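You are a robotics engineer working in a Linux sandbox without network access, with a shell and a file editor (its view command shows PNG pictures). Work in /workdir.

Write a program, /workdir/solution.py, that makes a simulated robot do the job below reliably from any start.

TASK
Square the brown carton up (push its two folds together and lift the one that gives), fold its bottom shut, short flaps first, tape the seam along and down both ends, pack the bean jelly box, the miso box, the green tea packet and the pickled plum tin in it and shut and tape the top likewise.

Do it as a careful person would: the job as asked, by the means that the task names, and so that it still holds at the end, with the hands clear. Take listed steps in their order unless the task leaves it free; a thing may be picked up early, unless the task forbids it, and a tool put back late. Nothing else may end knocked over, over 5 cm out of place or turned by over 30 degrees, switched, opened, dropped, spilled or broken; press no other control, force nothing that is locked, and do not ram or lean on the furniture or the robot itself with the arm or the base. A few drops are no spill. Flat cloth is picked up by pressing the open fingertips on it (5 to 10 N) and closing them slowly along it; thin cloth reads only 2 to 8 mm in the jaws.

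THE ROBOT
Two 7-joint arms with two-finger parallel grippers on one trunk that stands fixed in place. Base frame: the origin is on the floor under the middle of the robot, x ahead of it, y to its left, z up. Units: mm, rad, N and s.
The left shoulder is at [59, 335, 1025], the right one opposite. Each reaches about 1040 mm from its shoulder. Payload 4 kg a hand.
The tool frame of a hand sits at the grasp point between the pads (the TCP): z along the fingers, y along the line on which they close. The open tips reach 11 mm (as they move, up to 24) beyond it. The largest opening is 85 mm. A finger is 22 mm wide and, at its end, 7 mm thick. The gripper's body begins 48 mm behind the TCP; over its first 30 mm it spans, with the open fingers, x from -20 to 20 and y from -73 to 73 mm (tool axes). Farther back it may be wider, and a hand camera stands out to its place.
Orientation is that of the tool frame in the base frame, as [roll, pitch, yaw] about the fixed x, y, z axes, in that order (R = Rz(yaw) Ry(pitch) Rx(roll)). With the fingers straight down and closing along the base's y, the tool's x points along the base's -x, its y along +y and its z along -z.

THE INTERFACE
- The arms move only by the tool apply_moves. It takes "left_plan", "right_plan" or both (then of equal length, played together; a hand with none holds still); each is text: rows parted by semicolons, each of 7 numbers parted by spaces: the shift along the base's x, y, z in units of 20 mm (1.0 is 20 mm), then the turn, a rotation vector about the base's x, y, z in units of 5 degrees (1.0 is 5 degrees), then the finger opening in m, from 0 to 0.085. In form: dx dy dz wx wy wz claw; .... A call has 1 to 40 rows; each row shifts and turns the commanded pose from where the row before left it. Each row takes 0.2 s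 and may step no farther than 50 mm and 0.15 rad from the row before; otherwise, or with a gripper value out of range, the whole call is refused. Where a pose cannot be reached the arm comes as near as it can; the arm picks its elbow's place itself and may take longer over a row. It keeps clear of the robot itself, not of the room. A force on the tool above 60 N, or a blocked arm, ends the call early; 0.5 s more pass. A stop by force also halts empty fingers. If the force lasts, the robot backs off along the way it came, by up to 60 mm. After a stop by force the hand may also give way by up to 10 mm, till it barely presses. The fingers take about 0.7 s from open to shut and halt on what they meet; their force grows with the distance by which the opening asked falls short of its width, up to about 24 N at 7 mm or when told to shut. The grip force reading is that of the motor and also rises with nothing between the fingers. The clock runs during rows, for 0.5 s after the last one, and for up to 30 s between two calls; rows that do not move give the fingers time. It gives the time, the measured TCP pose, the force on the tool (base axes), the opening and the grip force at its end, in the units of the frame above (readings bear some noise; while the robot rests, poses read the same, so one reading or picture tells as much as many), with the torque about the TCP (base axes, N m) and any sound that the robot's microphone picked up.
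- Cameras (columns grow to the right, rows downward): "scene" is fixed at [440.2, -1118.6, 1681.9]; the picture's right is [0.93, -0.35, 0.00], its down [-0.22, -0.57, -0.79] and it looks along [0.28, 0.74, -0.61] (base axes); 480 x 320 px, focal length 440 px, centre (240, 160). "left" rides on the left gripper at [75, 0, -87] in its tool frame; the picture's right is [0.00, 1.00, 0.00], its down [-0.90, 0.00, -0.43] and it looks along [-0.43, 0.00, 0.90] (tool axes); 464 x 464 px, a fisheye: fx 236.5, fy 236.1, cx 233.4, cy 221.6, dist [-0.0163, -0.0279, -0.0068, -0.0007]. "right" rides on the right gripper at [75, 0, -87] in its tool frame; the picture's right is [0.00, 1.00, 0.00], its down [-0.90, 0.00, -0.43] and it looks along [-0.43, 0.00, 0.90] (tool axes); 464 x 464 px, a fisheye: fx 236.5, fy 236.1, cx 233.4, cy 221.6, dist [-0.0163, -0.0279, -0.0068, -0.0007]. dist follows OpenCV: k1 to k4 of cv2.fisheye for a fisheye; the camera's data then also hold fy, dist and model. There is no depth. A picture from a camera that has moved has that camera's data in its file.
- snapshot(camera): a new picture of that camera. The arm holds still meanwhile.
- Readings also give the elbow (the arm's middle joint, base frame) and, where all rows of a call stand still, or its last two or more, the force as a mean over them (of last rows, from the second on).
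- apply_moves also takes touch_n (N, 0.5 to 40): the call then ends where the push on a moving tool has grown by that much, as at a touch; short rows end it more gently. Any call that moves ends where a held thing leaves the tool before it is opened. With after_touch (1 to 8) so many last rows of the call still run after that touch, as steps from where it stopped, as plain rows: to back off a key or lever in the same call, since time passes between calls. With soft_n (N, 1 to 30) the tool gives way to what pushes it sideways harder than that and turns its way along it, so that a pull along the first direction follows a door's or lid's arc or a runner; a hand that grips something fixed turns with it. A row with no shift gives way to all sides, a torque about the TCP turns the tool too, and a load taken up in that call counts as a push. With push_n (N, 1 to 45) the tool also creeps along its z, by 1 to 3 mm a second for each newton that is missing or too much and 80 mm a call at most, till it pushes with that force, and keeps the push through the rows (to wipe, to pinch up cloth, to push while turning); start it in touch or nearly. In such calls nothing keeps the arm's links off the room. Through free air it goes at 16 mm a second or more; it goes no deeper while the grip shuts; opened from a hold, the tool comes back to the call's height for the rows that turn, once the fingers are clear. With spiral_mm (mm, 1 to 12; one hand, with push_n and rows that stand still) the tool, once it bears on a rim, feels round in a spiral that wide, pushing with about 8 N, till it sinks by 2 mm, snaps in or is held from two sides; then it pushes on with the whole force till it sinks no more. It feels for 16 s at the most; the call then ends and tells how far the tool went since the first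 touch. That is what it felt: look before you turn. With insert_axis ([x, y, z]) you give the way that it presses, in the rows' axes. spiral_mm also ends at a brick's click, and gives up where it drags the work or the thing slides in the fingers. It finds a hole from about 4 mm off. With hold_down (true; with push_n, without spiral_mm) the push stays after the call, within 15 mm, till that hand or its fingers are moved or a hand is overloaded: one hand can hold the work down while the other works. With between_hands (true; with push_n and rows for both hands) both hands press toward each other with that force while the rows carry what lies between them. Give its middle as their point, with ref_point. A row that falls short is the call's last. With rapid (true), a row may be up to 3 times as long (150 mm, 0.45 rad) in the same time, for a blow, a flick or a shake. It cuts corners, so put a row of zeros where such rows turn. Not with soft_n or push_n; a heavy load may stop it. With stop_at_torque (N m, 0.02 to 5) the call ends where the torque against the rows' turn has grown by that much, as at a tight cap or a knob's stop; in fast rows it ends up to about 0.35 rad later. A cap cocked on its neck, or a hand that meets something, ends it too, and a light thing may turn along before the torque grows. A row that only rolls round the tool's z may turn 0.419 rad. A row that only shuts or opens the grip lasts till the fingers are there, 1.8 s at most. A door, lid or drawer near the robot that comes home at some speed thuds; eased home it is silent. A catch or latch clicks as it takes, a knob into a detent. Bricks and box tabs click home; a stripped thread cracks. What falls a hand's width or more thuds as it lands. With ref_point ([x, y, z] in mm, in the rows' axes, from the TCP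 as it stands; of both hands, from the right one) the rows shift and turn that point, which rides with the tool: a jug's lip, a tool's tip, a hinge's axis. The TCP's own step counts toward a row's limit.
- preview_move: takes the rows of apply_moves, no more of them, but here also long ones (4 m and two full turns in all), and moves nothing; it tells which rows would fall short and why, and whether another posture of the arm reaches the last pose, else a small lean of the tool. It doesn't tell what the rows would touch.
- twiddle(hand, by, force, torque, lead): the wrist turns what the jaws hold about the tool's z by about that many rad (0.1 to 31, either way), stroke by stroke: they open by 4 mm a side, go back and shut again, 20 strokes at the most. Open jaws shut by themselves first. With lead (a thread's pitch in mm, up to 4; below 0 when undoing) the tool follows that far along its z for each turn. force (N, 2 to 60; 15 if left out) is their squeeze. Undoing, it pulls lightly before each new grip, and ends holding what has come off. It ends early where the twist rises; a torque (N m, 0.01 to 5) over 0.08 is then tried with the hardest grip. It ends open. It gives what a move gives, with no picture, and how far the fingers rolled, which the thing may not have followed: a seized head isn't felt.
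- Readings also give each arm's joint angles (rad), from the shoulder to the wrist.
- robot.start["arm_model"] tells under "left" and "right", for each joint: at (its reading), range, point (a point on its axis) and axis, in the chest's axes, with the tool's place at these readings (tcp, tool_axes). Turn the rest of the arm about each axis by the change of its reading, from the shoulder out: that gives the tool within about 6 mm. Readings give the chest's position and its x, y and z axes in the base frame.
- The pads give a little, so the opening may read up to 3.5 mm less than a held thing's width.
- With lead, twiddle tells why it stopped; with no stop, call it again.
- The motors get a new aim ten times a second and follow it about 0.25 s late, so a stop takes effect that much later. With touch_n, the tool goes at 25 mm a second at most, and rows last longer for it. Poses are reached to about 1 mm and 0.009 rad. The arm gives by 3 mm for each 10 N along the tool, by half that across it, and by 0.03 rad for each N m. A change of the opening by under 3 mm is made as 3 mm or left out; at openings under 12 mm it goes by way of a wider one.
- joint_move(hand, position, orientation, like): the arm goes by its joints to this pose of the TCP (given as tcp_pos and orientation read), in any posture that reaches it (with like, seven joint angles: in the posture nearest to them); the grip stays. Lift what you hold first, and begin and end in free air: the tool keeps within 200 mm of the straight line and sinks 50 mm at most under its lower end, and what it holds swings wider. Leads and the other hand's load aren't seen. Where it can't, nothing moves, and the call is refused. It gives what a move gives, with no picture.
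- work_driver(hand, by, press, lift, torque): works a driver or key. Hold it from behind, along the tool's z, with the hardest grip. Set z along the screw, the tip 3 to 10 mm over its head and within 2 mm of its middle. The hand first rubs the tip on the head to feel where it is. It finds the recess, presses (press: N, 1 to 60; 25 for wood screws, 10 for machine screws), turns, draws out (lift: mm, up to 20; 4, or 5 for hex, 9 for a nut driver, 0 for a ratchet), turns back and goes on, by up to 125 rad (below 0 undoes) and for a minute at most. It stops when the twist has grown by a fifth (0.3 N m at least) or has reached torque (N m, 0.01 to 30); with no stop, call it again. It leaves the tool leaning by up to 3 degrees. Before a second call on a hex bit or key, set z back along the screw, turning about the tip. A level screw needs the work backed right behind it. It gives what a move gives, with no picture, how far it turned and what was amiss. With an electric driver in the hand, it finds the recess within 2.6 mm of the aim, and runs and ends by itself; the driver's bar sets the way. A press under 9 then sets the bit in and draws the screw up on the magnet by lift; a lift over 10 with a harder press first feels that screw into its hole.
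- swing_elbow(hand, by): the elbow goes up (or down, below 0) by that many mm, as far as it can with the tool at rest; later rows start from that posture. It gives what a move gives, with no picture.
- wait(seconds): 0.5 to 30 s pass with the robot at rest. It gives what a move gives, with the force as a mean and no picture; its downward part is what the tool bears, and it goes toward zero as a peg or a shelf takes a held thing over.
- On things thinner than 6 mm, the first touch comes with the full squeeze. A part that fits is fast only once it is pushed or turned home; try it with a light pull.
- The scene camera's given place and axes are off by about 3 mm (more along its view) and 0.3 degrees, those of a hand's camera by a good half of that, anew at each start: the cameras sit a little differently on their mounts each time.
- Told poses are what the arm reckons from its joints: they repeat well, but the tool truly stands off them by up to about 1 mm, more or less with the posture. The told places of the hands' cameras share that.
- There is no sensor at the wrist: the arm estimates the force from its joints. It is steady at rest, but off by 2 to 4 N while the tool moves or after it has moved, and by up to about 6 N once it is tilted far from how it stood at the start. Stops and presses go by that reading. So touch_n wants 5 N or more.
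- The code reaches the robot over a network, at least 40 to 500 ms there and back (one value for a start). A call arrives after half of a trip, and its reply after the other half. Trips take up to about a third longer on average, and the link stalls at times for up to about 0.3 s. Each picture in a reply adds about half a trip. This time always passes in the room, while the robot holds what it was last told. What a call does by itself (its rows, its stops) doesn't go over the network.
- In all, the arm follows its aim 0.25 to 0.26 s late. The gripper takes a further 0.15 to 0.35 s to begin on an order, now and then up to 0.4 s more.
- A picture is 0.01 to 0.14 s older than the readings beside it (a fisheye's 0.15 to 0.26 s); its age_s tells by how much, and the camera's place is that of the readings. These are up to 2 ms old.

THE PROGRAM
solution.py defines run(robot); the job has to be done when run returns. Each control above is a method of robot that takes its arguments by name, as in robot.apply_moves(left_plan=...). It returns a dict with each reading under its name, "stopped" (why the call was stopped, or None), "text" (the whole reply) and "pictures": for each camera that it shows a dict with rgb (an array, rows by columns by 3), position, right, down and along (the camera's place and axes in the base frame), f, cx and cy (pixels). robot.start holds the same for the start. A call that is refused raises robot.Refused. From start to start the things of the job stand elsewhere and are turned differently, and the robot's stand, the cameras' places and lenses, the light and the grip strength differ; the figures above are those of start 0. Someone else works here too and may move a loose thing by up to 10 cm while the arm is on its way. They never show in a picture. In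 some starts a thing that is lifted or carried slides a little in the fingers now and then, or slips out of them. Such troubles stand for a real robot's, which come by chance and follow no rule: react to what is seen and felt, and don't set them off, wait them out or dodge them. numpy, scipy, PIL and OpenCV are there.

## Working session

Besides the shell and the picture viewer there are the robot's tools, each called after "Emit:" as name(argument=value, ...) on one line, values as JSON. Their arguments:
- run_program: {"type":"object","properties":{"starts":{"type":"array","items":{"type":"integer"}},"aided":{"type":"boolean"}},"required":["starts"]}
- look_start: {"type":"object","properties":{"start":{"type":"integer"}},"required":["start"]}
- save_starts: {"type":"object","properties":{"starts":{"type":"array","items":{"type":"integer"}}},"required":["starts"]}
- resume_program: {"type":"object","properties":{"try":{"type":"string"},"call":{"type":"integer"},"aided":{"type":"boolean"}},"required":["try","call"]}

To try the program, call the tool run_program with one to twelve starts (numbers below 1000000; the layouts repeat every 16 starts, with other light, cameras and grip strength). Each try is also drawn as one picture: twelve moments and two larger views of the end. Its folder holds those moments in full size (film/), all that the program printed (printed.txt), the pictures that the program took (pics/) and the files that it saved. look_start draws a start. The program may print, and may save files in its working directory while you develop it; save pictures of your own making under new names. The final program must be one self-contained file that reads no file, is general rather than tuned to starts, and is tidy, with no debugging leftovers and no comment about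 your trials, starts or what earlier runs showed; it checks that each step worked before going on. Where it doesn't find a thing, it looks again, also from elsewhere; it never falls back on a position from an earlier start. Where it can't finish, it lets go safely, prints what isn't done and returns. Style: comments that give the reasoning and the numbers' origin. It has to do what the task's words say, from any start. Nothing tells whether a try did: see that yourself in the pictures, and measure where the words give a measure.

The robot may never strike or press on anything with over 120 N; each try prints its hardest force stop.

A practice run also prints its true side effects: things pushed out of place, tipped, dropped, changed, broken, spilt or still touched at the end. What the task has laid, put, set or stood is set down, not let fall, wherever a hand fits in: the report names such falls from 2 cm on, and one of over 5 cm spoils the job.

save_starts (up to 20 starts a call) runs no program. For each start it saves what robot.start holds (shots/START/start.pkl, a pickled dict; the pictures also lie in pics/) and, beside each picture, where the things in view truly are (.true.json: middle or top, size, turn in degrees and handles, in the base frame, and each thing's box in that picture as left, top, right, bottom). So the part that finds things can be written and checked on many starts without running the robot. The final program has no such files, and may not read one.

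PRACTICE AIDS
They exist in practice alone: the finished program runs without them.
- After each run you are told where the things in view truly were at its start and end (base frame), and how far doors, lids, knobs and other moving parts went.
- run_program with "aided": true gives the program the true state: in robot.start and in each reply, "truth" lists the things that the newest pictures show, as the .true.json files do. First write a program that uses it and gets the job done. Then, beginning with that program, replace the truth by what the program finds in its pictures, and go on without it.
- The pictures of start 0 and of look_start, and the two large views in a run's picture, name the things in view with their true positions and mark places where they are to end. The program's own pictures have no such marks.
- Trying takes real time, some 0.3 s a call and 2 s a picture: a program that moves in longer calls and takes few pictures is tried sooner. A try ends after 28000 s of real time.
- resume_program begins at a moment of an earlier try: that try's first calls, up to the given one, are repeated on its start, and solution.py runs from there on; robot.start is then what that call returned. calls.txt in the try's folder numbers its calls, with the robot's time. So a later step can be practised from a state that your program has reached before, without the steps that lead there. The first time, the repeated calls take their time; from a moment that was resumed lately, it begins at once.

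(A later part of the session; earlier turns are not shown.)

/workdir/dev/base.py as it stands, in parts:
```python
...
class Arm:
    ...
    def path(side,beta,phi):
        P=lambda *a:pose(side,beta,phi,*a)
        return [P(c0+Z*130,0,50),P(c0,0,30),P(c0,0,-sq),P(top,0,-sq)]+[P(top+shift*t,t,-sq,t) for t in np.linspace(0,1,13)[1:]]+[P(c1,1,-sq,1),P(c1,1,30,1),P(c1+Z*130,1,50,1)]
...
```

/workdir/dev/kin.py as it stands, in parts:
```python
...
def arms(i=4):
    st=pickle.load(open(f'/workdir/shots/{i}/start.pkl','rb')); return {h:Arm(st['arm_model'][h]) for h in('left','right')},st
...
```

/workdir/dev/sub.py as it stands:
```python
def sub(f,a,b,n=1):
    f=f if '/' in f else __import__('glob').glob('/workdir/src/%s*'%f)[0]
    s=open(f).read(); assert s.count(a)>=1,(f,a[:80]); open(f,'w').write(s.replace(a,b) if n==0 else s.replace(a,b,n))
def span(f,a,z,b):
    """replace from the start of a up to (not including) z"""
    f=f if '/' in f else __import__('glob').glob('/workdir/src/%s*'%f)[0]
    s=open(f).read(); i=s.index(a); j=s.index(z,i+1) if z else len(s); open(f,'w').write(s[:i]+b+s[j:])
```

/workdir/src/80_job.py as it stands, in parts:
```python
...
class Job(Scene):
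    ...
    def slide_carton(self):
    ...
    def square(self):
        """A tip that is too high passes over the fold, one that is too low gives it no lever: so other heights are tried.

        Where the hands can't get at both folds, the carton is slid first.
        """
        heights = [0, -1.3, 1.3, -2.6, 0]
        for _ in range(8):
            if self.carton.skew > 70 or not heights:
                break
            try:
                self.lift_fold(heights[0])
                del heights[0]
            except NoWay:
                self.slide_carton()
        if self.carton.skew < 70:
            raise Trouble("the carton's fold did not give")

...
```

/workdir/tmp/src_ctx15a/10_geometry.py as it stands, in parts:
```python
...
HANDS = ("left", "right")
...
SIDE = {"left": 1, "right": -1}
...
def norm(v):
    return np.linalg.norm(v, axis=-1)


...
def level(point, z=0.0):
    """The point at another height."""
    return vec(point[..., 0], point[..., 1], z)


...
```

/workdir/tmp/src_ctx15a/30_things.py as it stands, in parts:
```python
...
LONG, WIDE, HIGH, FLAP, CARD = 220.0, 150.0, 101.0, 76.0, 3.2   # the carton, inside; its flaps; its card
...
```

```bash
cd /workdir; sed -n 420,770p src/80_job.py; cat src/90_run.py
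```

```text
                self.stand_back(OTHER[hand])
            try:
                plan = self.prepare("move the carton", plans, idle=None if both else OTHER[hand])
            except NoWay:
                if not both:
                    raise
                leeway = np.inf     # only one hand reaches an upright flap: the flaps will have to square it as they go in
                continue
            bot.play(plan, "near", step=12)
            bot.grip(**dict.fromkeys(plan.ways, 0))
            bot.play(plan, "drag", "set", gap=0, step=12, angle=0.07)
            bot.grip(**dict.fromkeys(plan.ways, 26))
            bot.play(plan, "leave")
            self.carton = plan.outcome()
            self.see_carton()
        raise Trouble("the carton would not go to its place")

    def deepest(self, wall):
        """How far a short flap can be folded in before its tip meets what is packed."""
        inward = self.carton.axes[:, 0] * (2 - wall)
        tops = [corners(thing.solids())[..., 2].max() for thing in self.contents() if (thing.centre - self.carton.centre) @ inward > 0]
        room = self.carton.flap(wall)[0][2] - max(tops, default=0) - 3
        return 90 + np.degrees(np.arcsin(min(room / FLAP, 0.45)))

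    def crease(self):
        """Folds each short flap in, so that it stays more than half shut."""
        bot, hands = self.bot, self.nearest(self.spot)
        for _ in range(7):
            self.put_in_place()
            wall = min((1, 3), key=lambda i: (self.carton.flaps[1, i] > 45, self.deepest(i)))
            if self.carton.flaps[1, wall] > 45:
                return
            self.stand_back(hands[1])
            try:
                plan = self.prepare("fold a short flap", lambda: [
                    (plan_crease, hands[0], self.carton, wall, self.deepest(wall) - less, self.around) for less in (0, 8)], idle=hands[1])
            except NoWay:
                hands.reverse()
                continue
            bot.play(plan, "near")
            bot.play(plan, "edge", step=4)
            if self.carton.flaps[1, wall] < 10 and self.check_there(hands[0], 3):
                bot.retreat()       # the fingers have gone down beside the edge
                self.see_flaps([wall])
                continue
            bot.play(plan, "fold", step=6, angle=0.06)
            if self.check_there(hands[0], 9):
                bot.call("wait", seconds=8)     # for the crease to take its set
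            bot.play(plan, "leave", step=12)
            self.carton = plan.outcome()
            self.see_flaps([wall])
        raise Trouble("a short flap would not fold")

    def fold_long(self, plan, hand):
        """Folding a long flap takes up to 15 N; far more means that it has met a short flap's edge."""
        bot, self.folds[hand] = self.bot, plan
        bot.play(plan, "near", only=hand, step=10)
        if bot.play(plan, "fold", only=hand, step=6, angle=0.06, touch_n=32):
            raise Trouble("a long flap jammed")
        bot.play(plan, "press", only=hand, step=6)
        if not self.check_height(hand, 4, HOLD + 2):
            raise Trouble("a long flap did not fold")

    def fold_three(self):
        """Folds the short flaps, and one hand holds them down till the other one has folded a long flap onto them."""
        if self.busy:       # it has been tried before, and the flaps have sprung back since
            self.busy, self.carton = set(), self.carton.folded([1, 3], 0.6 * SPANNED)
            self.see_flaps([0, 1, 2, 3])
        self.crease()
        bot, (holder, helper) = self.bot, self.nearest(self.carton.centre)
        plan = self.prepare("fold a long flap", lambda: [(plan_long_flap, helper, self.carton, self.around, wall)
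                                                         for wall in sorted((1, 3), key=self.deepest)])
        bot.play(plan, "over", only=holder)
        bot.play(plan, "catch", "span", only=holder, step=5, angle=0.05)
        self.carton, self.busy = self.carton.folded([1, 3], SPANNED), {holder}
        self.see_carton()
        plan.follow(plan.result, self.carton)
        self.fold_long(plan, helper)
        bot.play(plan, "withdraw", only=holder)
        bot.play(plan, "turn", only=helper, step=6)
        self.carton, self.busy = plan.outcome(), {helper}

    def reseat(self, hand):
        """A hand that holds a long flap may have dragged the carton, and be in the other flap's way. Then it eases
        off and slides to its place. Tells whether it had to.
        """
        bot, plan = self.bot, self.folds[hand]
        plan.follow(plan.result, self.carton)
        seat = plan.poses("press", "turn")[hand][-1]
        off = norm(level(seat.place - bot.told[hand].place)) > 7
        bot.go({hand: [Pose(level(bot.place(hand), seat.place[2] + 20), bot.tool(hand), 0), seat + Z * 20] * int(off) + [seat]}, step=5)
        return off

    def fold_last(self):
        """Folds the other long flap, and leaves the left hand holding them all."""
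        bot, hand, plan = self.bot, next(h for h in HANDS if h not in self.busy), None
        later = bot.arms["left"].balls(self.folds["left"].joints["left"][-1], 62) if hand == "right" else bot.balls("right")
        for _ in range(3):
            if not self.reseat(OTHER[hand]) and plan:
                break
            plan = self.prepare("fold a long flap", lambda: [(plan_long_flap, hand, self.carton, self.around, None, later)])
        self.fold_long(plan, hand)
        bot.play(plan, "turn", step=6, angle=0.06)
        bot.play(self.folds["left"], "spread", "hold", only="left", step=5)
        bot.play(self.folds["right"], "leave", only="right")
        self.holding, self.busy = self.folds["left"].poses("spread")["left"][-1], {"left"}
        self.carton = self.carton.folded([0, 1, 2, 3], 90)
        self.see_carton()

    def slide_gun(self, goal):
        """goal() gives where the gun is to lie."""
        bot = self.bot
        plan = self.prepare("slide the tape gun", lambda: [(plan_gun_slide, self.things[GUN], goal(), self.around(without=[GUN]))], GUN, "right")
        self.take(plan, "on", GUN, "right", 22)
        bot.play(plan, "slide", gap=0, step=8, angle=0.04)
        bot.grip(right=50)
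        bot.play(plan, "leave")
        self.things[GUN], self.taken = plan.outcome(), None

    def take_gun(self):
        """The gun is carried by a steep grip; where the arm doesn't reach that, it first slides the gun nearer."""
        def excess():
            way = bot.arms["right"].shoulder - at_gun(self.things[GUN], grip, 0).back(WRIST).place
            return unit(level(way)), norm(way) - REACH[1] + 20

        def nearer():
            home.append(self.things[GUN])
            return home[-1].turned(np.eye(3), home[-1].centre + excess()[0] * (excess()[1] + 15))

        bot, grip, home = self.bot, gun_grip(), []
        if excess()[1] > 0:
            self.slide_gun(nearer)
            if not self.gun_taken:      # else it has only fallen there
                self.gun_home = self.gun_home or home[-1]
        plan = self.prepare("take the tape gun", lambda: [(plan_gun, self.things[GUN], grip, self.around())], GUN, "right")
        self.take(plan, "on", GUN, "right", 22)
        lying = self.things.pop(GUN)
        self.gun_taken = self.gun_taken or lying
        self.hold_gun(grip)
        bot.carrying.add("right")
        bot.play(plan, "up", gap=0, step=10)
        self.see_grip()

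    def roll(self, plan, stage, into, extra, bounds, give=4.8):
        """Rolls tape onto a face of the carton, and gives the shift into that face which this took.

        The tape sticks under 5 N or more, but 8 N prise the gun out of line. So the roller goes a
        little at a time, and its aim is corrected (within bounds) till the arm gives by so many mm.
        """
        bot = self.bot
        for pose in plan.poses(stage)["right"]:
            bot.go({"right": [pose + into * extra]}, step=6, angle=0.05)
            extra = np.clip(extra + give - (bot.told["right"].place - bot.place("right")) @ into, *bounds)
        return extra

    def roll_end(self, plan, stage, into):
        for more in (0, 3):
            since = len(self.bot.heard)
            extra = self.roll(plan, stage, into, more, (more, more + 6), 4.8 + more)
            if self.check_tape(since, 2):
                return {"right": into * extra}
        raise Trouble("the tape did not stick to the carton's end")

    def check_tape(self, since, rips):
        """Whether tape has been heard coming off the roll so often, which it does every 18 mm, before it snapped."""
        return (self.bot.heard[since:] + ["snap"]).index("snap") >= rips

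    def lay_tape(self, plan):
        bot, far = self.bot, self.carton.axes[:, 0]
        bot.play(plan, "start", only="left", step=6)
        self.roll_end(plan, "up", -far)
        since = len(bot.heard)
        bot.play(plan, "over", only="right", step=6, angle=0.05)
        extra = self.roll(plan, "on", -Z, 0, (-6, 8))
        if not self.check_tape(since, 4):
            raise Trouble("the tape did not stick to the flaps")
        bot.play(plan, "make way", only="left", step=12)
        bot.play(plan, "brace", only="left", step=6)
        self.holding = plan.poses("brace")["left"][0] + Z * HOLD
        self.roll(plan, "along", -Z, extra, (extra - 3, extra + 3))
        bot.play(plan, "round", only="right", shift={"right": -Z * extra}, step=6, angle=0.05)
        shift = self.roll_end(plan, "down", far)
        if not self.check_tape(since, 13):
            raise Trouble("the tape did not stick all along the seam")
        for stage in ("cut", "cut again"):
            bot.play(plan, stage, only="right", shift=shift, step=4, angle=0.03)
            if bot.heard[-1] == "snap":
                return
        if "snap" not in bot.heard[since:]:
            raise Trouble("the blade did not cut the tape")

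    def tape(self):
        if self.grip:       # a try has failed, and the gun may have shifted in the fingers
            self.put_gun_back()
            self.see_carton()
        self.take_gun()
        bot, solids = self.bot, self.around()
        for _ in range(4):
            plan = best_plan(bot, "tape the seam", [(plan_tape, self.carton, self.grip, self.holding, solids)])
            bot.begin(plan, solids)
            if self.see_grip():
                break
        try:
            self.lay_tape(plan)
        except Trouble:
            # Going back the way it came would drag at the carton: the gun is drawn off along its handle.
            bot.go({"right": [Pose(bot.place("right"), bot.tool("right"), 0) - bot.tool("right") @ self.grip[1][0] * 70]})
            bot.trail = []
            raise
        bot.play(plan, "leave", only="right", step=10)
        bot.play(plan, "let go")
        self.busy, bot.trail = set(), []

    def put_gun_back(self):
        if not self.grip:
            self.take_gun()
        bot, solids = self.bot, self.around()
        self.see_grip()
        if not self.busy:
            self.stand_back("left")
        for _ in range(4):
            grip = self.grip
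            self.hold_gun(None)     # the plan is to bring the gun to the table, not to keep it clear of it
            try:
                plan = best_plan(bot, "put the tape gun back", [(plan_gun, self.gun_taken, grip, solids, 0)])
            finally:
                self.hold_gun(grip)
            bot.begin(plan, solids)
            if self.see_grip():
                break
        lying = plan.poses("on")["right"][0]
        bot.go({"right": [lying + Z * 15]})
        bot.go({"right": [lying + Z * -2]}, step=3)
        bot.carrying.clear()
        self.hold_gun(None)
        self.things[GUN], self.gun_taken, self.taken = self.gun_taken, None, None
        bot.grip(right=50)
        bot.go({"right": [p.opened(50) for p in plan.poses("start", "hover")["right"][::-1]]})
        bot.trail = []
        self.see_thing(GUN, "right")

    def finish_seam(self):
        if self.gun_taken:
            self.put_gun_back()
        self.see_carton()

    def slide_gun_home(self):
        if self.gun_home:
            self.slide_gun(lambda: self.gun_home)

    def foot(self, name):
        """Where a thing is to stand. The hand fits in only on the carton's middle line, so there is a stack toward each end.

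        They are kept as low as can be, for the short flaps must dip in to take a crease. With 12 mm
        left to the end walls, the longest things stand 16 mm apart.
        """
        def stacked(ends):
            """With the rest put toward these ends: how high it all gets, and where this thing stands."""
            spans = [(*np.sort(c[:, 0])[[0, -1]], c[:, 2].max()) for t in self.packed.values() for c in [np.vstack(corners(t.solids()))]]
            for (length, _, height), end in zip(sizes, ends):
                along, floor = end * min(LONG / 2 - 12 - length / 2, 62), SUNK - HIGH / 2
                under = [span for span in spans if span[0] - 4 < along + length / 2 and along - length / 2 < span[1] + 4]
                if under:
                    low, high, floor = max(under, key=lambda span: span[2])
                    along = np.clip((low + high) / 2, -abs(along), abs(along))
                spans.append((along - length / 2, along + length / 2, floor + height))
            low, high, top = spans[-len(sizes)]
            return round(max(span[2] for span in spans)), vec((low + high) / 2, 0, top - sizes[0][2])

        rest = [name] + [other for other in GOODS if other in self.things and other != name]
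        sizes = [self.things[other].outline()[0] for other in rest]
        return self.carton.centre + self.carton.axes @ min(map(stacked, itertools.product((1, -1), repeat=len(rest))), key=lambda s: s[0])[1]

    def pack(self, name):
        if name in self.packed:
            return
        bot, (hand, other) = self.bot, self.nearest(self.things[name].centre)
        self.stand_back(other)
        self.see_carton()
        self.put_in_place()
        carton = self.carton
        plan = self.prepare("pack the " + name, lambda: [
            (plan_pack, hand, self.things[name], spare, carton, self.foot(name), self.around(without=[TRAY]), self.around(without=[name]))
            for spare in (18, 12)], name, hand, other)
        width = self.things[name].outline()[0][1]
        self.take(plan, "near", name, hand, width)
        bot.carrying.add(hand)
        bot.play(plan, "lift", gap=0, step=12)
        plan.follow(carton, carton)
        bot.play(plan, "carry", gap=0, step=18)
        self.see_carton()
        if not plan.follow(carton, self.carton) or bot.play(plan, "in", gap=0, step=10, touch_n=12):
            raise Trouble("the way into the carton was not free")
        # A touch that comes much too early is the other stack's edge: then the thing goes down nearer to its end wall.
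        foot = (plan.outcome().centre - self.carton.centre) @ self.carton.axes
        shift, down = {hand: 0 * Z}, plan.poses("down")[hand][0]
        bot.go({hand: [down.opened(0) - 3 * Z]}, step=4, touch_n=7)
        if (bot.place(hand) - down.place)[2] > 15:
            shift[hand] = self.carton.axes[:, 0] * np.sign(foot[0]) * 8
            bot.go({hand: [bot.told[hand] + 8 * Z, bot.told[hand] + 8 * Z + shift[hand]]}, step=4)
            bot.go({hand: [down.opened(0) - 3 * Z + shift[hand]]}, step=4, touch_n=7)
        bot.carrying.clear()
        self.note_packed(plan.outcome().moved(np.append(shift[hand][:2], 0)))
        bot.grip(**{hand: width + 9})
        bot.trail = []
        bot.play(plan, "leave", shift=shift, step=15)

    def recover(self):
        """After trouble the hands go back, and what they had picked up and no longer hold is looked for."""
        self.bot.retreat()
        if self.taken and not self.bot.carrying:
            self.hold_gun(None)
            self.find_fallen(*self.taken)

    def manage(self, name, step):
        """Tells whether a step got done. After trouble it is begun anew, from how things then stand."""
        for attempt in range(4):
            try:
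                if attempt:
                    self.recover()
                step()
                self.bot.trail = []
                return True
            except (Trouble, self.bot.robot.Refused) as trouble:
                print("As I went to %s: %s." % (name, trouble))
        return False

    def give_up(self):
        """Puts down what is held and takes the hands off the carton."""
        def let_go(hand):
            self.bot.go({hand: [self.bot.told[hand].back(60) + Z * 60]}, touch_n=25)

        steps = [self.bot.retreat] + [lambda hand=hand: let_go(hand) for hand in self.busy]
        for step in steps + [lambda: self.grip and self.put_gun_back(), self.slide_gun_home]:
            with contextlib.suppress(Trouble, self.bot.robot.Refused):
                step()

    def steps(self):
        def seal(end):
            return [("fold the %s's short flaps and a long one" % end, self.fold_three), ("fold its last flap", self.fold_last),
                    ("tape the " + end, self.tape), ("put the tape gun back", self.finish_seam)]

        return ([("find the things", self.survey), ("choose where to work", self.choose_spot), ("square the carton", self.square),
                 ("stand the carton bottom up", lambda: self.stand(-1)), ("put it in place", self.put_in_place)]
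                + seal("bottom")
                + [("turn the carton over", lambda: self.stand(-1)), ("put it in place", self.put_in_place)]
                + [("pack the " + name, lambda name=name: self.pack(name)) for name in GOODS]
                + seal("top") + [("slide the tape gun home", self.slide_gun_home)])


def run(robot):
    job = Job(robot)
    steps = job.steps()
    for k, (name, step) in enumerate(steps):
        if not job.manage(name, step):
            job.give_up()
            print("Not done: %s." % "; ".join(name for name, _ in steps[k:]))
            return
    print("The carton is packed, and taped shut at both ends.")
```

```bash
cd /workdir; cat tmp/d1.py; cat dev/mock.py | head -120; cat dev/overlay.py
```

```text
import sys; sys.path.insert(0,'/workdir/dev')
from mock import *
for i in range(16):
    G,r=make(i,1); G['run'](r); j=G['JOB'][0]; c=j.carton; a=j.bot.arms; n=G['norm']; lv=G['level']
    f={h:c.centre+c.axes[:,0]*185*G['SIDE'][h] for h in a}
    sl=[o[2] for o in j.squarings()]
    o=j.slidings('left')[0]; g=o[3]
    print(i,'centre',{h:int(n(lv(c.centre-a[h].shoulder))) for h in a},'folds',{h:int(n(lv(f[h]-a[h].shoulder))) for h in a},np.round(sl),'depth %d'%j.room.depth(c.centre),o[0].__name__,np.round(g.centre-c.centre)[:2],round(G['bearing'](g.axes[:,2])-G['bearing'](c.axes[:,2])))
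import sys,json,pickle,glob,re,time,os; sys.path.insert(0,'/workdir/dev'); os.environ['OMP_NUM_THREADS']=os.environ['OPENBLAS_NUM_THREADS']='1'
import numpy as np, build
from scipy.spatial.transform import Rotation as Rot
def make(i,last=99,noise=0,seed=0):
    G={}; exec(compile(build.dev(last,verbose=False,mock=True),'sol','exec'),G); st=pickle.load(open(f'/workdir/shots/{i}/start.pkl','rb')); rng=np.random.default_rng(seed)
    class R:
        class Refused(Exception): pass
        def __init__(s):
            s.start=st; s.arm={h:G['Arm'](st,h) for h in G['HANDS']}; s.q={h:np.array(st[h+'_joint angles']) for h in s.arm}; s.g={h:85 for h in s.arm}; s.t=0
            s.cmd={h:(np.array(st[h+'_tcp_pos']),Rot.from_euler('xyz',st[h+'_orientation']).as_matrix()) for h in s.arm}
        def out(s):
            o=dict(text='',stopped=None,clock=s.t)
            for h in s.arm: o.update({h+'_tcp_pos':s.cmd[h][0],h+'_orientation':Rot.from_matrix(s.cmd[h][1]).as_euler('xyz'),h+'_finger_gap':s.g[h],h+'_force':[0,0,0],h+'_joint angles':s.q[h],h+'_finger_force':0})
            return o
        def apply_moves(s,**k):
            for h in s.arm:
                if h+'_plan' in k:
                    rows=np.array([[float(x) for x in r.split()] for r in k[h+'_plan'].split(';')])
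                    for r in rows:
                        s.cmd[h]=(s.cmd[h][0]+r[:3]*20,Rot.from_rotvec(np.radians(r[3:6]*5)).as_matrix()@s.cmd[h][1]); s.g[h]=max(r[6]*1000,20*(h in G['JOB'][0].bot.carrying))
                        s.q[h]=s.arm[h].track(s.q[h][None],*s.cmd[h],2)[0][0]
            s.t+=len(rows)*.2+.8; o=s.out(); o['text']='heard: snap' if getattr(G['JOB'][0].bot,'tag','')=='cut' else 'heard: rip' if G['JOB'][0].grip else ''; return o
        def wait(s,seconds): s.t+=seconds; return s.out()
        def joint_move(s,hand,position,orientation,like):
            s.q[hand]=np.array(like); s.cmd[hand]=(np.array(position),Rot.from_euler('xyz',orientation).as_matrix()); s.t+=3.3; return s.out()
    J=G['Job']; L=json.load(open(f'/workdir/dev/layouts/{i}.json')); T=L['T']
    def survey(s):
        s.room=G['Room'](np.array(L['room'][0]),L['room'][1]); tt=G['true_thing']
        s.things={t.name:t for t in [tt(n,T[n]) for n in ('red tape gun','green tray',*G['GOODS'])]}
        s.carton=G['truth_carton'](T,None); s.carton.flaps=np.nan_to_num(s.carton.flaps)
    J.survey=survey
    if os.environ.get('STAND'):
        def stand(s): s.carton=G['Carton'](s.spot,G['turn'](G['Z'],s.seam),90).resting()
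        J.square=stand; qt=J.quarter_turn; J.quarter_turn=lambda s,i,e=None:qt(s,i,e) if i else None
    for n in dir(J):
        if n.startswith('see_'): setattr(J,n,lambda s,*a,**k:90 if 0 else True)
        if n.startswith('check_'): setattr(J,n,lambda s,*a,**k:True)
    J.check_there=lambda s,h,slack:slack!=3
    J.see_flaps=lambda s,w:s.carton.flaps[1,w].min()
    return G,R()
def one(a):
    i,last=a; G,r=make(i,last); t=time.time(); G['run'](r); open(f'/workdir/tmp/mock{i}.txt','w').write('\n'.join(G['LOG'])+'\n'); L=G['LOG']
    sc=[];k=None
    for l in L:
        if l.startswith('=='): k=l.split()[1]
        if l.startswith(' plan'):
            v=float(re.search(r'=(\d\.\d\d)',l).group(1))
            if v<.65: sc.append('%s:%s=%.2f'%(k,l.split()[1],v))
    f=max([n for n,l in enumerate(L) if 'PLAN FAIL' in l],default=None); sc+=['SLID']*sum('plan slide' in l for l in L)
    return '%2d %s %s | %s (%.0fs)'%(i,next((l.strip() for l in L if 'spot' in l),''),' '.join(sc),L[-1][:700],time.time()-t)+(''.join('\n     '+l[:250] for l in L[f:-1]) if f and 'no way' in L[-1] or "get at" in L[-1] else '')
if __name__=='__main__':
    from multiprocessing import Pool
    ids=[int(x) for x in sys.argv[1].split(',')] if sys.argv[1]!='all' else range(16); last=int(sys.argv[2]) if len(sys.argv)>2 else 99
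    for s in Pool(2).imap(one,[(i,last) for i in ids]): print(s,flush=True)


# ================= DEV OVERLAY =================
import pickle, time, json, base64, traceback
np.set_printoptions(precision=1, suppress=True, linewidth=220)
_log=open('log.txt','w') if not globals().get('MOCK') else None
def log(*a):
    s=' '.join(str(x) for x in a)
    if _log: _log.write(s+'\n'); _log.flush()
    else: LOG.append(s)
A=lambda *a:np.array(a,float)
_call=Bot.call
def call(self,control,**kw):
    q0=np.round(self.joints(kw['hand']),2).tolist() if 'hand' in kw else 0
    try: _call(self,control,**kw)
    except Slipped: self.n+=1; log('   SLIPPED at call',self.n,control,self.last['stopped'],{h:(self.place(h),self.gap(h)) for h in HANDS}); raise
    except Exception as e: log('   REFUSED',control,str(e)[:60],kw.get('hand'),q0,np.round(kw.get('like',0),2).tolist()); raise
    self.n=getattr(self,'n',0)+1
    known=('clock','left_','right_','chest','left joints','right joints','stops so far')
    ex=' | '.join(l.split('; the commanded')[0] for l in self.last['text'].split('\n') if l and not l.startswith(known))
    if control=='joint_move':
        e=np.abs(self.joints(kw['hand'])-kw['like']).max()
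        if e>.35 or self.last['stopped']: log('   jm',kw['hand'],'off by %.2f'%e,q0,np.round(kw['like'],2).tolist(),np.round(self.joints(kw['hand']),2).tolist(),ex[:150])
    elif control=='apply_moves': self.ex=getattr(self,'ex','')+ex
Bot.call=call
_go=Bot.go
def drift(b):
    now={t['name']:A(*t['centre']) for t in b.last.get('truth',[]) if t['name'].endswith(' wall')}; old=getattr(b,'walls',{}); c=b.job.carton
    d=[now[n]-old[n] for n in now if n in old]; b.walls=now
    fl=[int(t['now']) for t in b.last.get('truth',[]) if 'flap' in t['name'] and 3<t.get('now',0)<89] if b.tag in('fold','edge') else ''
    return (' C%s'%np.round(max(d,key=norm)@c.axes).astype(int) if d and c and b.k in(5,6,7,15,16,17) and max(map(norm,d))>2.5 else '')+(' fl%s'%fl if fl else '')
def go(self,ways,*a,**kw):
    self.ex=''
    try: return _go(self,ways,*a,**kw)
    finally:
        if VERBOSE and (getattr(self,'tag','') not in('','near','leave') or self.ex or max(norm(self.place(h)-ways[h][-1].place) for h in ways)>3): log('  %3d %5.0f %-9s'%(self.n,self.last['clock'],getattr(self,'tag','')[:9]),' '.join('%s e%s F%s g%.0f%s'%(h[0].upper(),np.round(self.place(h)-ways[h][-1].place).astype(int),np.round(self.force(h)).astype(int),self.gap(h),self.qd.get(h,'')) for h in ways),drift(self),self.ex.replace('heard: ','').replace(', ',' ')[:130])
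        self.tag=''; self.qd={}
Bot.go=go; Bot.qd={}; Bot.tag=""
_play=Bot.play
def play(self,plan,*st,**kw):
    st=[s_ for s_ in st if s_ in plan.stages]
    if not st: return False
    if len(st)>1 and set(st[:-1])&set(FILM):
        for s_ in st: r=play(self,plan,s_,**kw)
        return r
    self.tag='+'.join(st); r=_play(self,plan,*st,**kw)
    k=max(i for i,s in enumerate(plan.stages) if s in st)
    for h in [kw['only']] if kw.get('only') else plan.ways:
        d=np.abs(self.joints(h)-plan.joints[h][k]).max()
        if d>.25: log('      joints of',h,'off plan by %.2f'%d,np.round(self.joints(h),2).tolist(),np.round(plan.joints[h][k],2).tolist())
    if set(st)&set(FILM): self.job.film(st)
    return r
Bot.play=play
def explain(p,bot):
    out=[]; name=lambda k:next(s for s in p.stages[k:] if s)+str(k)
    if not p.best:
        for h,way in p.ways.items():
            arm=bot.arms[h]; sc=np.minimum(1,np.min([arm.stretch(q.place+q.press,q.tool) for q in way],0)); t=[h,'reach',int((sc>.05).sum())]
            for k in range(len(way)):
                al=np.flatnonzero(sc>.05)
                if not len(al): break
                c,r,w=p.placed(arm,h,k,al); v=(distance(c,p.solids[k])-r)/w; sc[al]=np.minimum(sc[al],v.min(1)); n=int((sc>.05).sum())
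                if n<.6*len(al):
                    i=v.min(1).argmax(); j=v[i].argmin(); t+=[name(k),n,'b%s s%d'%(arm.hand(way[k].gap)[j,:3].astype(int),np.argmin([distance(c[i,j][None],x[None])[0] for x in p.solids[k]]))]
            out.append(' '.join(map(str,t)))
        return ' ; '.join(out)
    B={}
    for h,way in p.ways.items():
        arm=bot.arms[h]; i=p.best[h]; B[h]=[]
        for k,q in enumerate(way):
            c,sz=arm.body(p.joints[h][k][None],q.gap); c=c[0]; B[h].append((c,sz)); v=(distance(c,p.solids[k])-sz[:,0])/sz[:,1]; j=v.argmin()
            bn=lambda j:'link%d'%j if j<len(LINKS) else str(arm.hand(q.gap)[j-len(LINKS),:3].astype(int))
            out+=[(v[j],'%s %s %s s%d'%(h[0],name(k),bn(j),np.argmin([distance(c[j][None],x[None])[0] for x in p.solids[k]]))),(arm.stretch((q.place+q.press)[i],q.tool[i]),h[0]+' reach '+name(k)),(arm.ease(p.joints[h][k][None],h in p.through)[0],h[0]+' ease '+name(k)+str(np.round(p.joints[h][k],1)))]
            still=([bot.balls(OTHER[h])]+[b for f,b in p.other.items() if f<=k])[-1]
            if len(p.ways)==1 and still is not None:
                v=(distance_to_balls(c,still)-8-sz[:,0])/sz[:,1]; out.append((v.min(),'%s still %s %s'%(h[0],name(k),bn(v.argmin()))))
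    if len(B)==2:
        for k,((c,s_),(d,t)) in enumerate(zip(B['left'],B['right'])):
            v=(cdist(c,d)-s_[:,:1]-t[:,0]-8)/np.maximum(s_[:,1:],t[:,1]); i,j=np.unravel_index(v.argmin(),v.shape); out.append((v.min(),'apart %s %s-%s'%(name(k),'link%d'%i if i<8 else bot.arms['left'].hand(p.ways['left'][k].gap)[i-8,:3].astype(int),'link%d'%j if j<8 else bot.arms['right'].hand(p.ways['right'][k].gap)[j-8,:3].astype(int))))
    seen=set(); r=[]
    for v,t in sorted(out):
        key=t[:5] if t.split()[1] in('reach','ease','still') or t.startswith('apart') else t[0]
        if key not in seen and len(r)<3 and v<1: seen.add(key); r.append('%.2f %s'%(v,t))
    return ' ; '.join(r)
_choose=Plan.choose
def choose(self,bot):
    _choose(self,bot); t='%.2f'%self.score if self.best else 'reach'
    if self.parent or self.count>1000: bot.tried[-1]+='>'+t; bot.plans[-1]=max(self,bot.plans[-1],key=lambda p:p.merit)
    else: bot.tried.append(t); bot.plans.append(self)
    return self
Plan.choose=choose
_best=best_plan
def best_plan(bot,what,plans,*a):
    bot.tried=[]; bot.plans=[]; t=time.time()
    try: p=_best(bot,what,plans,*a)
    except Trouble:
        log(' PLAN FAIL',what,bot.tried)
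        for q in bot.plans[:6]: log('      why:',explain(q,bot))
        raise
    d=lambda h:(lambda z:'%s az%d ln%d'%(h[0],bearing(-z),np.degrees(np.arccos(-z[2]))))(p.ways[h][len(p.stages)//2].tool[p.best[h]][:,2])
    if what!='stand back' or p.score<.7: log(' plan',what,'=%.2f'%p.score,' '.join(bot.tried),'%.0fs'%(time.time()-t),[d(h) for h in p.ways])
    if p.score<.7: log('      why:',explain(p,bot))
    bot.plan=p; return p
def record(self,cam):
    b=self.bot; b.cur={t['name']:t for t in b.last.get('truth',[])}
    if b.n!=b.Tn+1: b.T={}
    b.Tn=b.n; b.T.update(b.cur)
    pickle.dump(dict(n=b.n,cam=cam,step=self.stepname,pic={k:v for k,v in b.last['pictures'][cam].items() if k!='rgb'},jpg=cv2.imencode('.png',b.last['pictures'][cam]['rgb'])[1],truth=b.cur,
        q={h:b.joints(h) for h in HANDS},gap={h:b.gap(h) for h in HANDS},state=state(self)),open('shot%03d.pkl'%b.n,'wb')); return b.cur
def snap(self,cam): self.bot.call('snapshot',camera=cam); return record(self,cam)
_view=Scene.view
def view(self,hand): v=_view(self,hand); record(self,hand); return v
Scene.view=view
def flaps_text(T):
    return ' '.join('%s=%g'%(''.join(w[:2] for w in n.split()[2:]),t['now']) for n,t in T.items() if 'now' in t and (n.endswith('left wall') or 'flap' in n and abs(t['now'])>.9))
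def film(self,st):
    T=snap(self,'scene'); c=truth_carton(T); o=''
    if c is not None:
        c=renamed(c,self.carton); d=(c.centre-self.carton.centre)@self.carton.axes; o='off %s %s'%(np.round(d).astype(int),np.round(np.degrees(rotvec(self.carton.axes.T@c.axes))).astype(int))
    log('      ##',flaps_text(T),o)
Job.film=film
def truth_carton(T,old=None):
    from scipy.optimize import least_squares
    P={n[13:]:t for n,t in T.items() if n.startswith('brown carton ') and 'pivot' in t}; names=('front','left','back','right')
    if len(P)<3 or not any('wall' in n for n in P) or not any('flap' in n for n in P): return None
    w=next(n for n in P if 'wall' in n); skew=P[w]['now']; skew=180-skew if w=='back wall' else skew
    flaps=np.array([[P.get('%s %s flap'%(n,m),{}).get('now',np.nan) for n in names] for m in('bottom','top')],float)
    def res(x):
        c=Carton(x[:3],Rotation.from_rotvec(x[3:]).as_matrix(),skew); r=[]
        for n,t in P.items():
            i=names.index(n.split()[0]); mid,out,_,_=c.wall(i)
            if 'wall' in n: r+=[mid+out*CARD/2-t['centre'],(-c.axes[:,2]-t['axis'])*100]
            else:
                e=int('top' in n); r+=[c.flap(i,e)[0]+out*CARD/2-t['pivot'],(np.cross(out,c.axes[:,2])*(2*e-1)-t['axis'])*100]
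        return np.concatenate(r)
    up=-unit(A(*P[w]['axis'])); o=np.cross(up,[.3,.5,.81])
    f=min((least_squares(res,np.r_[P[w]['centre'],rotvec(frame(up,turn(up,a)@o))],max_nfev=15) for a in(0,120,240)),key=lambda f:f.cost)
    if np.abs(f.fun).max()>4: log('   truth fit residual',np.abs(f.fun).max())
    return Carton(f.x[:3],Rotation.from_rotvec(f.x[3:]).as_matrix(),skew,flaps)
def renamed(c,old):
    """the same carton in the naming nearest to old"""
    best=None
    for sa,su in itertools.product((1,-1),repeat=2):
        al,up=c.axes[:,0]*sa,c.axes[:,2]*su; ax=np.column_stack([al,np.cross(up,al),up]); f=c.flaps[::su]
        f=f[:,[0 if sa*su>0 else 2,1 if sa>0 else 3,2 if sa*su>0 else 0,3 if sa>0 else 1]]
        o=Carton(c.centre,ax,c.skew if su>0 else 180-c.skew,f); s=np.trace(ax.T@old.axes)
        if best is None or s>best[0]: best=s,o
    o=best[1]; o.flaps=np.where(np.isnan(o.flaps),old.flaps,o.flaps); return o
def change(a,b): return norm(a.centre-b.centre),np.degrees(norm(rotvec(a.axes@b.axes.T)))
def true_thing(name,t):
    c=A(*t['centre'])
    return Thing(GUN if 'gun' in name else TRAY if 'tray' in name else name,c,turn(Z,t['yaw'])@turn(Y,t['tilt']))
def vs_truth(self,t):
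    T=self.bot.T; I=lambda v:np.round(v).astype(int)
    if t.name=='carton':
        c=truth_carton(T)
        if c is None: return '(no truth)',0
        c=renamed(c,t); e=t.centre-c.centre; a=np.degrees(norm(rotvec(t.axes@c.axes.T))); df=np.abs(np.clip(c.flaps,-5,90)-np.clip(t.flaps,-5,90)).max()
        return 'err %s %.0fdeg skew %.1f/%.1f'%(I(e),a,t.skew,c.skew)+(' flaps %s/%s'%(I(t.flaps).tolist(),I(c.flaps).tolist()) if df>5 else ''),max(norm(e)/4.5,a/2,abs(t.skew-c.skew)/2,df/8)
    x=T.get({GUN:'red tape gun',TRAY:'green tray'}.get(t.name,t.name))
    if not x: return '(no truth)',0
    e=t.centre-x['centre']; a=wrap(bearing(t.axes[:,0])-x['yaw'],360 if t.name==GUN else .01 if t.name==TIN else 180)
    return 'err %s %.0fdeg tilt %g'%(I(e),a,x['tilt']),max(norm(e)/4.5,abs(a)/3)
_find=find
def find(*a):
    t,f=_find(*a); JOB[0].bot.fit='%.2f/%.0f/%.1f'%(f.support,f.worth,f.grasp)
    if not f.convincing(): log('      unconvincing',t.name,'call',JOB[0].bot.n,JOB[0].bot.fit,vs_truth(JOB[0],t)[0])
    return t,f
JOB=[]
def watch(name,which):
    f=getattr(Scene,name)
    def g(self,*a,**k):
        old=which(self,*a); r=f(self,*a,**k); t=which(self,*a); txt,bad=vs_truth(self,t); d=change(t,old)
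        if bad>1 or d[0]>6 or d[1]>3 or name=='see_flaps': log('   %s%s %s call %d moved %.0fmm %.0fdeg %s %s'%('!!'*int(bad>2),name,t.name,self.bot.n,*d,txt,self.bot.fit))
        return r
    setattr(Scene,name,g)
def held_gun(self,*a):
    b=self.bot; ax=b.tool('right')@self.grip[1].T; return Thing(GUN,b.place('right')-ax@self.grip[0],ax)
_grip=Scene.see_grip
def see_grip(self):
    r=_grip(self); t=self.bot.T.get('red tape gun'); g=self.grip
    log('   grip call %d place %s slant %.0f stayed %s centre err %s'%(self.bot.n,g[0],np.degrees(np.arctan2(-g[1][2,2],g[1][0,2])),r,t and np.round((held_gun(self).centre-t['centre'])@held_gun(self).axes))); return r
_survey=Scene.survey
def survey(self):
    _survey(self); r=self.room; log('room',r.corner,r.yaw,self.greys)
    for t in [self.carton,*self.things.values()]:
        txt,bad=vs_truth(self,t)
        if bad>1: log('   survey',t.name,txt)
if not MOCK:
    watch('see_carton',lambda s,*a:s.carton); watch('see_flaps',lambda s,*a:s.carton); watch('see_thing',lambda s,n,*a:s.things[n]); Scene.see_grip=see_grip; Scene.survey=survey
def state(job):
    def plain(o):
        if isinstance(o,(Carton,Thing,Room,Pose)): return ('@',type(o).__name__,plain(o.__dict__))
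        if isinstance(o,dict): return {k:plain(v) for k,v in o.items()}
        return o
    return plain({**{k:v for k,v in job.__dict__.items() if k not in('bot','folds')},'_told':job.bot.told,'_carry':job.bot.carrying,'_n':job.bot.n})
def restore(job,s):
    def back(o):
        if isinstance(o,tuple) and len(o)==3 and isinstance(o[0],str) and o[0]=='@':
            x=object.__new__(globals()[o[1]]); x.__dict__.update(back(o[2])); return x
        if isinstance(o,dict): return {k:back(v) for k,v in o.items()}
        return o
    s=back(s); b=job.bot; b.told,b.carrying,b.n=s.pop('_told'),s.pop('_carry'),s.pop('_n'); job.__dict__.update(s); job.hold_gun(s.get('grip'))
_init,_steps,_run=Job.__init__,Job.steps,run
def init(job,robot):
    first=0
    if RESUME: first,s,start=pickle.loads(base64.b64decode(RESUME)); robot.start.update(start)
    _init(job,robot); b=job.bot; b.n=0; b.job=job; b.T={}; b.Tn=-1; b.fit=''; b.first=first; JOB[:]=[job]; job.stepname=''
    if RESUME: restore(job,s)
def save(job,k,name=None):
    if not MOCK: pickle.dump((k,state(job),{x:job.bot.robot.start[x] for x in('arm_model','chest position','chest axes')}),open('state%02d.pkl'%(name or k),'wb'))
AFTER={}
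def steps(job):
    def wrapped(k,name,step):
        def f():
            b=job.bot; again=job.stepname==name and getattr(b,'k',-1)==k; b.k=k
            if not again: save(job,k)
            log('== %d %s  call %d  t=%.0f%s'%(k,name,b.n,b.last['clock'],' AGAIN'*again)); job.stepname=name
            try: step()
            except Exception as e:
                log('FAILED',k,name,'call',b.n,repr(e)[:200],'' if isinstance(e,Trouble) else traceback.format_exc()[-700:]); b.fails=getattr(b,'fails',0)+1; save(job,k,50+b.fails)
                if MOCK: raise RuntimeError
                raise
            if k==1: log('   spot',job.spot,job.seam)
            if k in AFTER and not MOCK: AFTER[k](job)
        return name,f
    return [wrapped(k,*s) for k,s in enumerate(_steps(job))][job.bot.first:LAST+1]
Job.__init__,Job.steps=init,steps
print=lambda *a:log('PRINT',*a)
def run(robot):
    try: _run(robot)
    except Exception:
        if not MOCK: log('CRASH',traceback.format_exc()[-500:])
        return
    job=JOB[0]; b=job.bot; save(job,min(LAST,98)+1); log('== END call %d t=%.0f'%(b.n,b.last['clock']),{w:b.heard.count(w) for w in('rip','snap')})

_route=find_route
def find_route(arm,start,goal,*a):
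    r=_route(arm,start,goal,*a)
    if r is None: log('   no route',np.round(start,2).tolist(),np.round(goal,2).tolist())
    return r
```

```bash
cd /workdir; cp -r src tmp/src_ctx16a; python3 - <<'E'
import sys; sys.path.insert(0,'dev')
from sub import *
sub('80','''        Where the hands can't get at both folds, the carton is slid first.
        """
        heights = [0, -1.3, 1.3, -2.6, 0]
''','''        The carton is slid first where the hands can't get at both folds, or would be too stretched to turn it afterwards.
        """
        heights, fold = [0, -1.3, 1.3, -2.6, 0], self.carton.axes[:, 0] * (LONG + WIDE) / 2
        if self.carton.skew < 70 and max(norm(level(self.carton.centre + fold * SIDE[h] - self.bot.arms[h].shoulder)) for h in HANDS) > 870:
            self.slide_carton()
''')
E
time python3 dev/mock.py 10,11,13,3,8,12 7
```

```text
10 spot [607.2 221.9 740. ] -30.0 SLID | FAILED 3 stand the carton bottom up call 24 NoWay('no way to turn the carton')  (14s)
      PLAN FAIL turn the carton ['-0.23>0.21>0.21>0.21>0.21>0.21', 'reach', '0.10>0.21>0.21>0.21>0.21>0.21', 'reach']
           why: 0.21 l reach near2 ; 0.38 r turn5 [-42 -15 -93] s21 ; 0.68 r reach leave20
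           why: right reach 0 ; left reach 214
           why: 0.21 l reach near2 ; 0.45 r turn5 [-42 -15 -93] s21 ; 0.70 l ease turn5[-0.5  0.4 -0.2  2.4 -1.7  0.2 -0.7]
           why: right reach 0 ; left reach 226
11 spot [630.6 270.8 740. ] -30.0 5:fold=0.41 SLID SLID | == END call 133 t=351 {'rip': 39, 'snap': 1} (55s)
13 spot [607.1 222.2 740. ] -30.0 7:tape=0.64 SLID SLID | == END call 135 t=363 {'rip': 39, 'snap': 1} (54s)
 3 spot [ 366.7 -573.   740. ] -21.0 SLID | == END call 135 t=359 {'rip': 39, 'snap': 1} (33s)
 8 spot [ 355.9 -508.8  740. ] -12.0 SLID | == END call 151 t=413 {'rip': 39, 'snap': 1} (47s)
12 spot [ 366.  -575.4  740. ] -21.0 5:fold=0.63 7:tape=0.59 SLID | == END call 135 t=362 {'rip': 39, 'snap': 1} (76s)
real	2m45.050s
user	4m33.560s
sys	0m1.362s
```

```bash
cd /workdir; for i in 10 11 13; do echo "--- $i"; awk '/^==/{k=$2} k>=2&&k<=4' tmp/mock$i.txt | cut -c1-260; done; grep -n "def plan_quarter_turn" -A52 src/70_plans.py; grep -n "def plan_slide" -A50 src/70_plans.py
```

```text
--- 10
== 2 square the carton  call 0  t=0
 plan slide the carton =1.00 1.00 1s ['l az-120 ln0']
 plan square the carton =0.75 0.74>0.74>0.74>0.75>0.75>0.75 7s ['l az128 ln39', 'r az-86 ln57']
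== 3 stand the carton bottom up  call 24  t=82
 PLAN FAIL turn the carton ['-0.23>0.21>0.21>0.21>0.21>0.21', 'reach', '0.10>0.21>0.21>0.21>0.21>0.21', 'reach']
      why: 0.21 l reach near2 ; 0.38 r turn5 [-42 -15 -93] s21 ; 0.68 r reach leave20
      why: right reach 0 ; left reach 214
      why: 0.21 l reach near2 ; 0.45 r turn5 [-42 -15 -93] s21 ; 0.70 l ease turn5[-0.5  0.4 -0.2  2.4 -1.7  0.2 -0.7]
      why: right reach 0 ; left reach 226
FAILED 3 stand the carton bottom up call 24 NoWay('no way to turn the carton') 
--- 11
== 2 square the carton  call 0  t=0
 plan slide the carton =1.00 1.00 0s ['l az-143 ln12']
 plan square the carton =0.71 0.71>0.71>0.71>0.71>0.71>0.71 9s ['l az126 ln35', 'r az-107 ln56']
== 3 stand the carton bottom up  call 24  t=83
 plan turn the carton =0.98 -0.17>0.05>0.98 2s ['l az106 ln57', 'r az-101 ln79']
== 4 put it in place  call 32  t=106
--- 13
== 2 square the carton  call 0  t=0
 plan slide the carton =1.00 1.00 0s ['l az-128 ln6']
 plan square the carton =0.72 0.64>0.64>0.72>0.72>0.72>0.72 10s ['l az135 ln36', 'r az-89 ln56']
      joints of left off plan by 0.38 [-0.01, 0.79, 0.43, 2.35, -1.89, 0.9, -0.34] [-0.29, 0.75, 0.05, 2.34, -1.97, 0.65, -0.21]
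      joints of left off plan by 0.38 [-0.02, 0.79, 0.44, 2.36, -1.88, 0.9, -0.33] [-0.3, 0.75, 0.06, 2.35, -1.96, 0.65, -0.2]
      joints of left off plan by 0.48 [0.02, 0.12, 0.62, 2.24, -0.93, 0.91, -1.27] [-0.41, 0.11, 0.13, 2.22, -0.89, 0.85, -1.32]
      joints of left off plan by 0.48 [0.02, 0.12, 0.62, 2.24, -0.93, 0.91, -1.27] [-0.41, 0.11, 0.13, 2.22, -0.89, 0.85, -1.32]
      joints of left off plan by 0.48 [0.02, 0.12, 0.62, 2.24, -0.93, 0.91, -1.27] [-0.41, 0.11, 0.13, 2.22, -0.89, 0.85, -1.32]
      joints of left off plan by 0.48 [0.02, 0.12, 0.62, 2.24, -0.93, 0.91, -1.27] [-0.41, 0.11, 0.13, 2.22, -0.89, 0.85, -1.32]
== 3 stand the carton bottom up  call 24  t=84
 plan turn the carton =1.00 -0.07>1.00 1s ['l az98 ln52', 'r az-97 ln79']
== 4 put it in place  call 32  t=107
131:def plan_quarter_turn(plan, carton, axis, sense, driver, yaw, spot, around):
132-    """Both hands take the carton by two opposite walls and turn it by 90 degrees about axis.
133-
134-    axis points to the left hand's wall. The driver's two open tips turn the carton; the other
135-    hand is just a pivot with one corner of its shut tips, so it may come from wherever it can.
136-    The carton is also turned about the upright by yaw, and set down at spot.
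137-    """
138-    gap = 60
139-    half = (LONG if abs(axis @ carton.axes[:, 0]) > 0.7 else WIDE) / 2 + CARD
140-    spin = lambda t: turn(Z, yaw * t) @ turn(axis, 90 * sense * t)
141-    plan.result = carton.turned(spin(1), spot).resting()
142-    states = [carton.turned(spin(t), carton.centre + (plan.result.centre - carton.centre) * t).resting()
143-              for t in np.linspace(0, 1, 10)]
144-    states = [state.but(centre=state.centre + Z * 28) for state in states]
145-
146-    out, slant, begin = axis * SIDE[driver], plan.some(30, 62), plan.some(-85, -5)
147-    radial = apply(turn(axis, sense * begin), Z)
148-    tool = frame(-out * col(cosd(slant)) - radial * col(sind(slant)), np.cross(out, radial) * col(plan.any(-1, 1)))
149-    drive = touch(carton.centre + out * half, tool, gap, -out)
150-    off, follow = plan.some(-65, 65), plan.some(0, 1)
151-    pivot_tool = aim(bearing(-out) + off + yaw * (1 - follow) / 2, plan.some(30, 80), plan.some(-180, 180))
152-    plan.cost = {driver: np.abs(slant - 45) / 200, OTHER[driver]: np.abs(off) / 400}
153-
154-    def hands(state, t, press=0, clear=0, lift=0):
155-        now = turn(Z, yaw * t) @ out
156-        pivot = touch(state.centre - now * half, turn(Z, yaw * t * follow) @ pivot_tool, 0, now)
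157-        return {driver: (drive.carried(spin(t), carton.centre, state.centre) + now * clear + Z * lift).pressing(-now * press),
158-                OTHER[driver]: (pivot - now * clear + Z * lift).pressing(now * press)}
159-
160-    plan.add("start", around(carton), **hands(carton, 0, clear=70, lift=70))
161-    plan.add("near", around(carton), **hands(carton, 0, clear=22))
162-    plan.add("take", around(carton), **hands(carton, 0, press=7))
163-    for state, t in zip(states, np.linspace(0, 1, 10)):
164-        plan.add("turn", around(state), **hands(state, t, press=7))
165-    plan.add("set", around(plan.result), **{h: p.pressing(p.press - Z * 3) for h, p in hands(plan.result, 1, 7).items()})
166-    plan.add("set", around(plan.result), **hands(plan.result, 1, clear=12))
167-    plan.add("leave", around(plan.result), **hands(plan.result, 1, clear=70, lift=90))
168-
169-
170-def over_edge(out, tilt, lean, roll):
171-    """Tool axes that tilt outward over a flap and lean along it; at whole quarters of roll, an edge of the tips lies across its edge."""
172-    return turn(np.cross(Z, out), tilt) @ turn(out, lean) @ frame(-Z, out) @ turn(Z, roll)
173-
174-
175-def plan_drag(plan, walls, carton, goal, around):
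176-    """A hand pinches the upright flap of its wall and draws the standing carton to goal.
177-
178-    Open at both ends, the carton settles some degrees askew and would wedge the short flaps. Two
179-    hands on opposite flaps set it square on the way, as the table's friction will then keep it.
180-    """
181-    yaw = wrap(bearing(goal.axes[:, 0]) - bearing(carton.axes[:, 0]))
182-    choices = {h: (plan.some(-55, 55), plan.some(-0.6, 0.6) * carton.wall(i)[2], plan.any(0, 180)) for h, i in walls.items()}
183-    plan.cost = {h: np.abs(lean) / 250 + np.abs(shift) / 400 for h, (lean, shift, _) in choices.items()}
22:def plan_slide(plan, hand, carton, goal, around):
23-    """Two open tips push the flat carton's far edge till it lies at goal.
24-
25-    They straddle the line on which the table's friction acts. That passes the carton's middle
26-    by the square of its mean radius (120 mm), times the turn (in rad) for each mm of the way.
27-    """
28-    gap = 80
29-    along, _, far = carton.axes.T
30-    way, yaw = goal.centre - carton.centre, wrap(bearing(goal.axes[:, 2]) - bearing(far))
31-    mean = turn(Z, yaw / 2) @ carton.axes
32-    aside = 120 ** 2 * np.radians(yaw) / norm(way) + (HIGH / 2 + FLAP) * (way @ mean[:, 0]) / (way @ mean[:, 2])
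33-    tool = turn(along, plan.some(-30, 30)) @ frame(-Z, along * col(plan.any(-1, 1)))
34-    pose = touch(level(carton.centre + far * (HIGH / 2 + FLAP) + along * np.clip(aside, -125, 125)), tool, gap, -far)
35-    pose = pose + Z * col(TABLE + 1.5 + touch(0 * Z, tool, gap, -Z).place[:, 2] - pose.place[:, 2])
36-    pose = pose + far * col(np.maximum(0, 9 * dot(tool[..., 2], far)))      # leaning over it, they meet its upper layer first
37-    plan.cost = {hand: np.abs(dot(tool[..., 2], far)) / 3}
38-    plan.add("start", around(carton), **{hand: pose + far * 15 + Z * 110})
39-    plan.add("hover", around(carton), **{hand: pose + far * 15 + Z * 30})
40-    plan.add("down", around(carton), **{hand: pose + far * 15})
41-    for t in np.linspace(0, 1, 5):
42-        state = carton.turned(turn(Z, yaw * t), carton.centre + way * t)
43-        end = pose.carried(turn(Z, yaw * t), carton.centre, state.centre)
44-        plan.add("push", around(state), **{hand: end})
45-    plan.result = goal
46-    plan.add("leave", around(goal), **{hand: end + goal.axes[:, 2] * 12})
47-    plan.add("leave", around(goal), **{hand: end + goal.axes[:, 2] * 12 + Z * 130})
48-
49-
50-def plan_shift(plan, hand, carton, goal, around):
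51-    """Shut tips bear on the flat carton's middle with 9 N. They grip it better than the table does, but can't turn it."""
52-    lean = plan.some(0, 40)
53-    pose = touch(level(carton.centre, TABLE + 4 * CARD), aim(plan.some(-180, 180), lean, plan.some(-180, 180)), 0, -Z)
54-    end, plan.cost, plan.result = pose + (goal.centre - carton.centre), {hand: lean / 200}, goal
55-    plan.add("start", around(carton), **{hand: pose + Z * 110})
56-    plan.add("hover", around(carton), **{hand: pose + Z * 30})
57-    plan.add("down", around(carton), **{hand: pose.pressing(-Z * 6)})
58-    plan.add("push", around(goal), **{hand: end.pressing(-Z * 6)})
59-    plan.add("leave", around(goal), **{hand: end + Z * 130})
60-
61-
62-def plan_squaring(plan, carton, slide, around):
63-    """The left hand backs the left fold, the right hand pushes the right fold and lifts it.
64-
65-    Flat, the right fold's hinge lies 5.4 mm above the left one's, and this is the push's only
66-    lever: so the left tips bear as low as they can, and a right tip's edge just above that hinge.
67-    The creases spring back by 49 degrees, so the carton is taken past square to its limit of 135.
68-    Meanwhile it slides to the right by slide mm, as it then leans out over the left fold.
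69-    """
70-    gap = 36
71-    along, _, far = carton.axes.T
72-    rising = lambda skew: Z * sind(skew) - along * cosd(skew)
```

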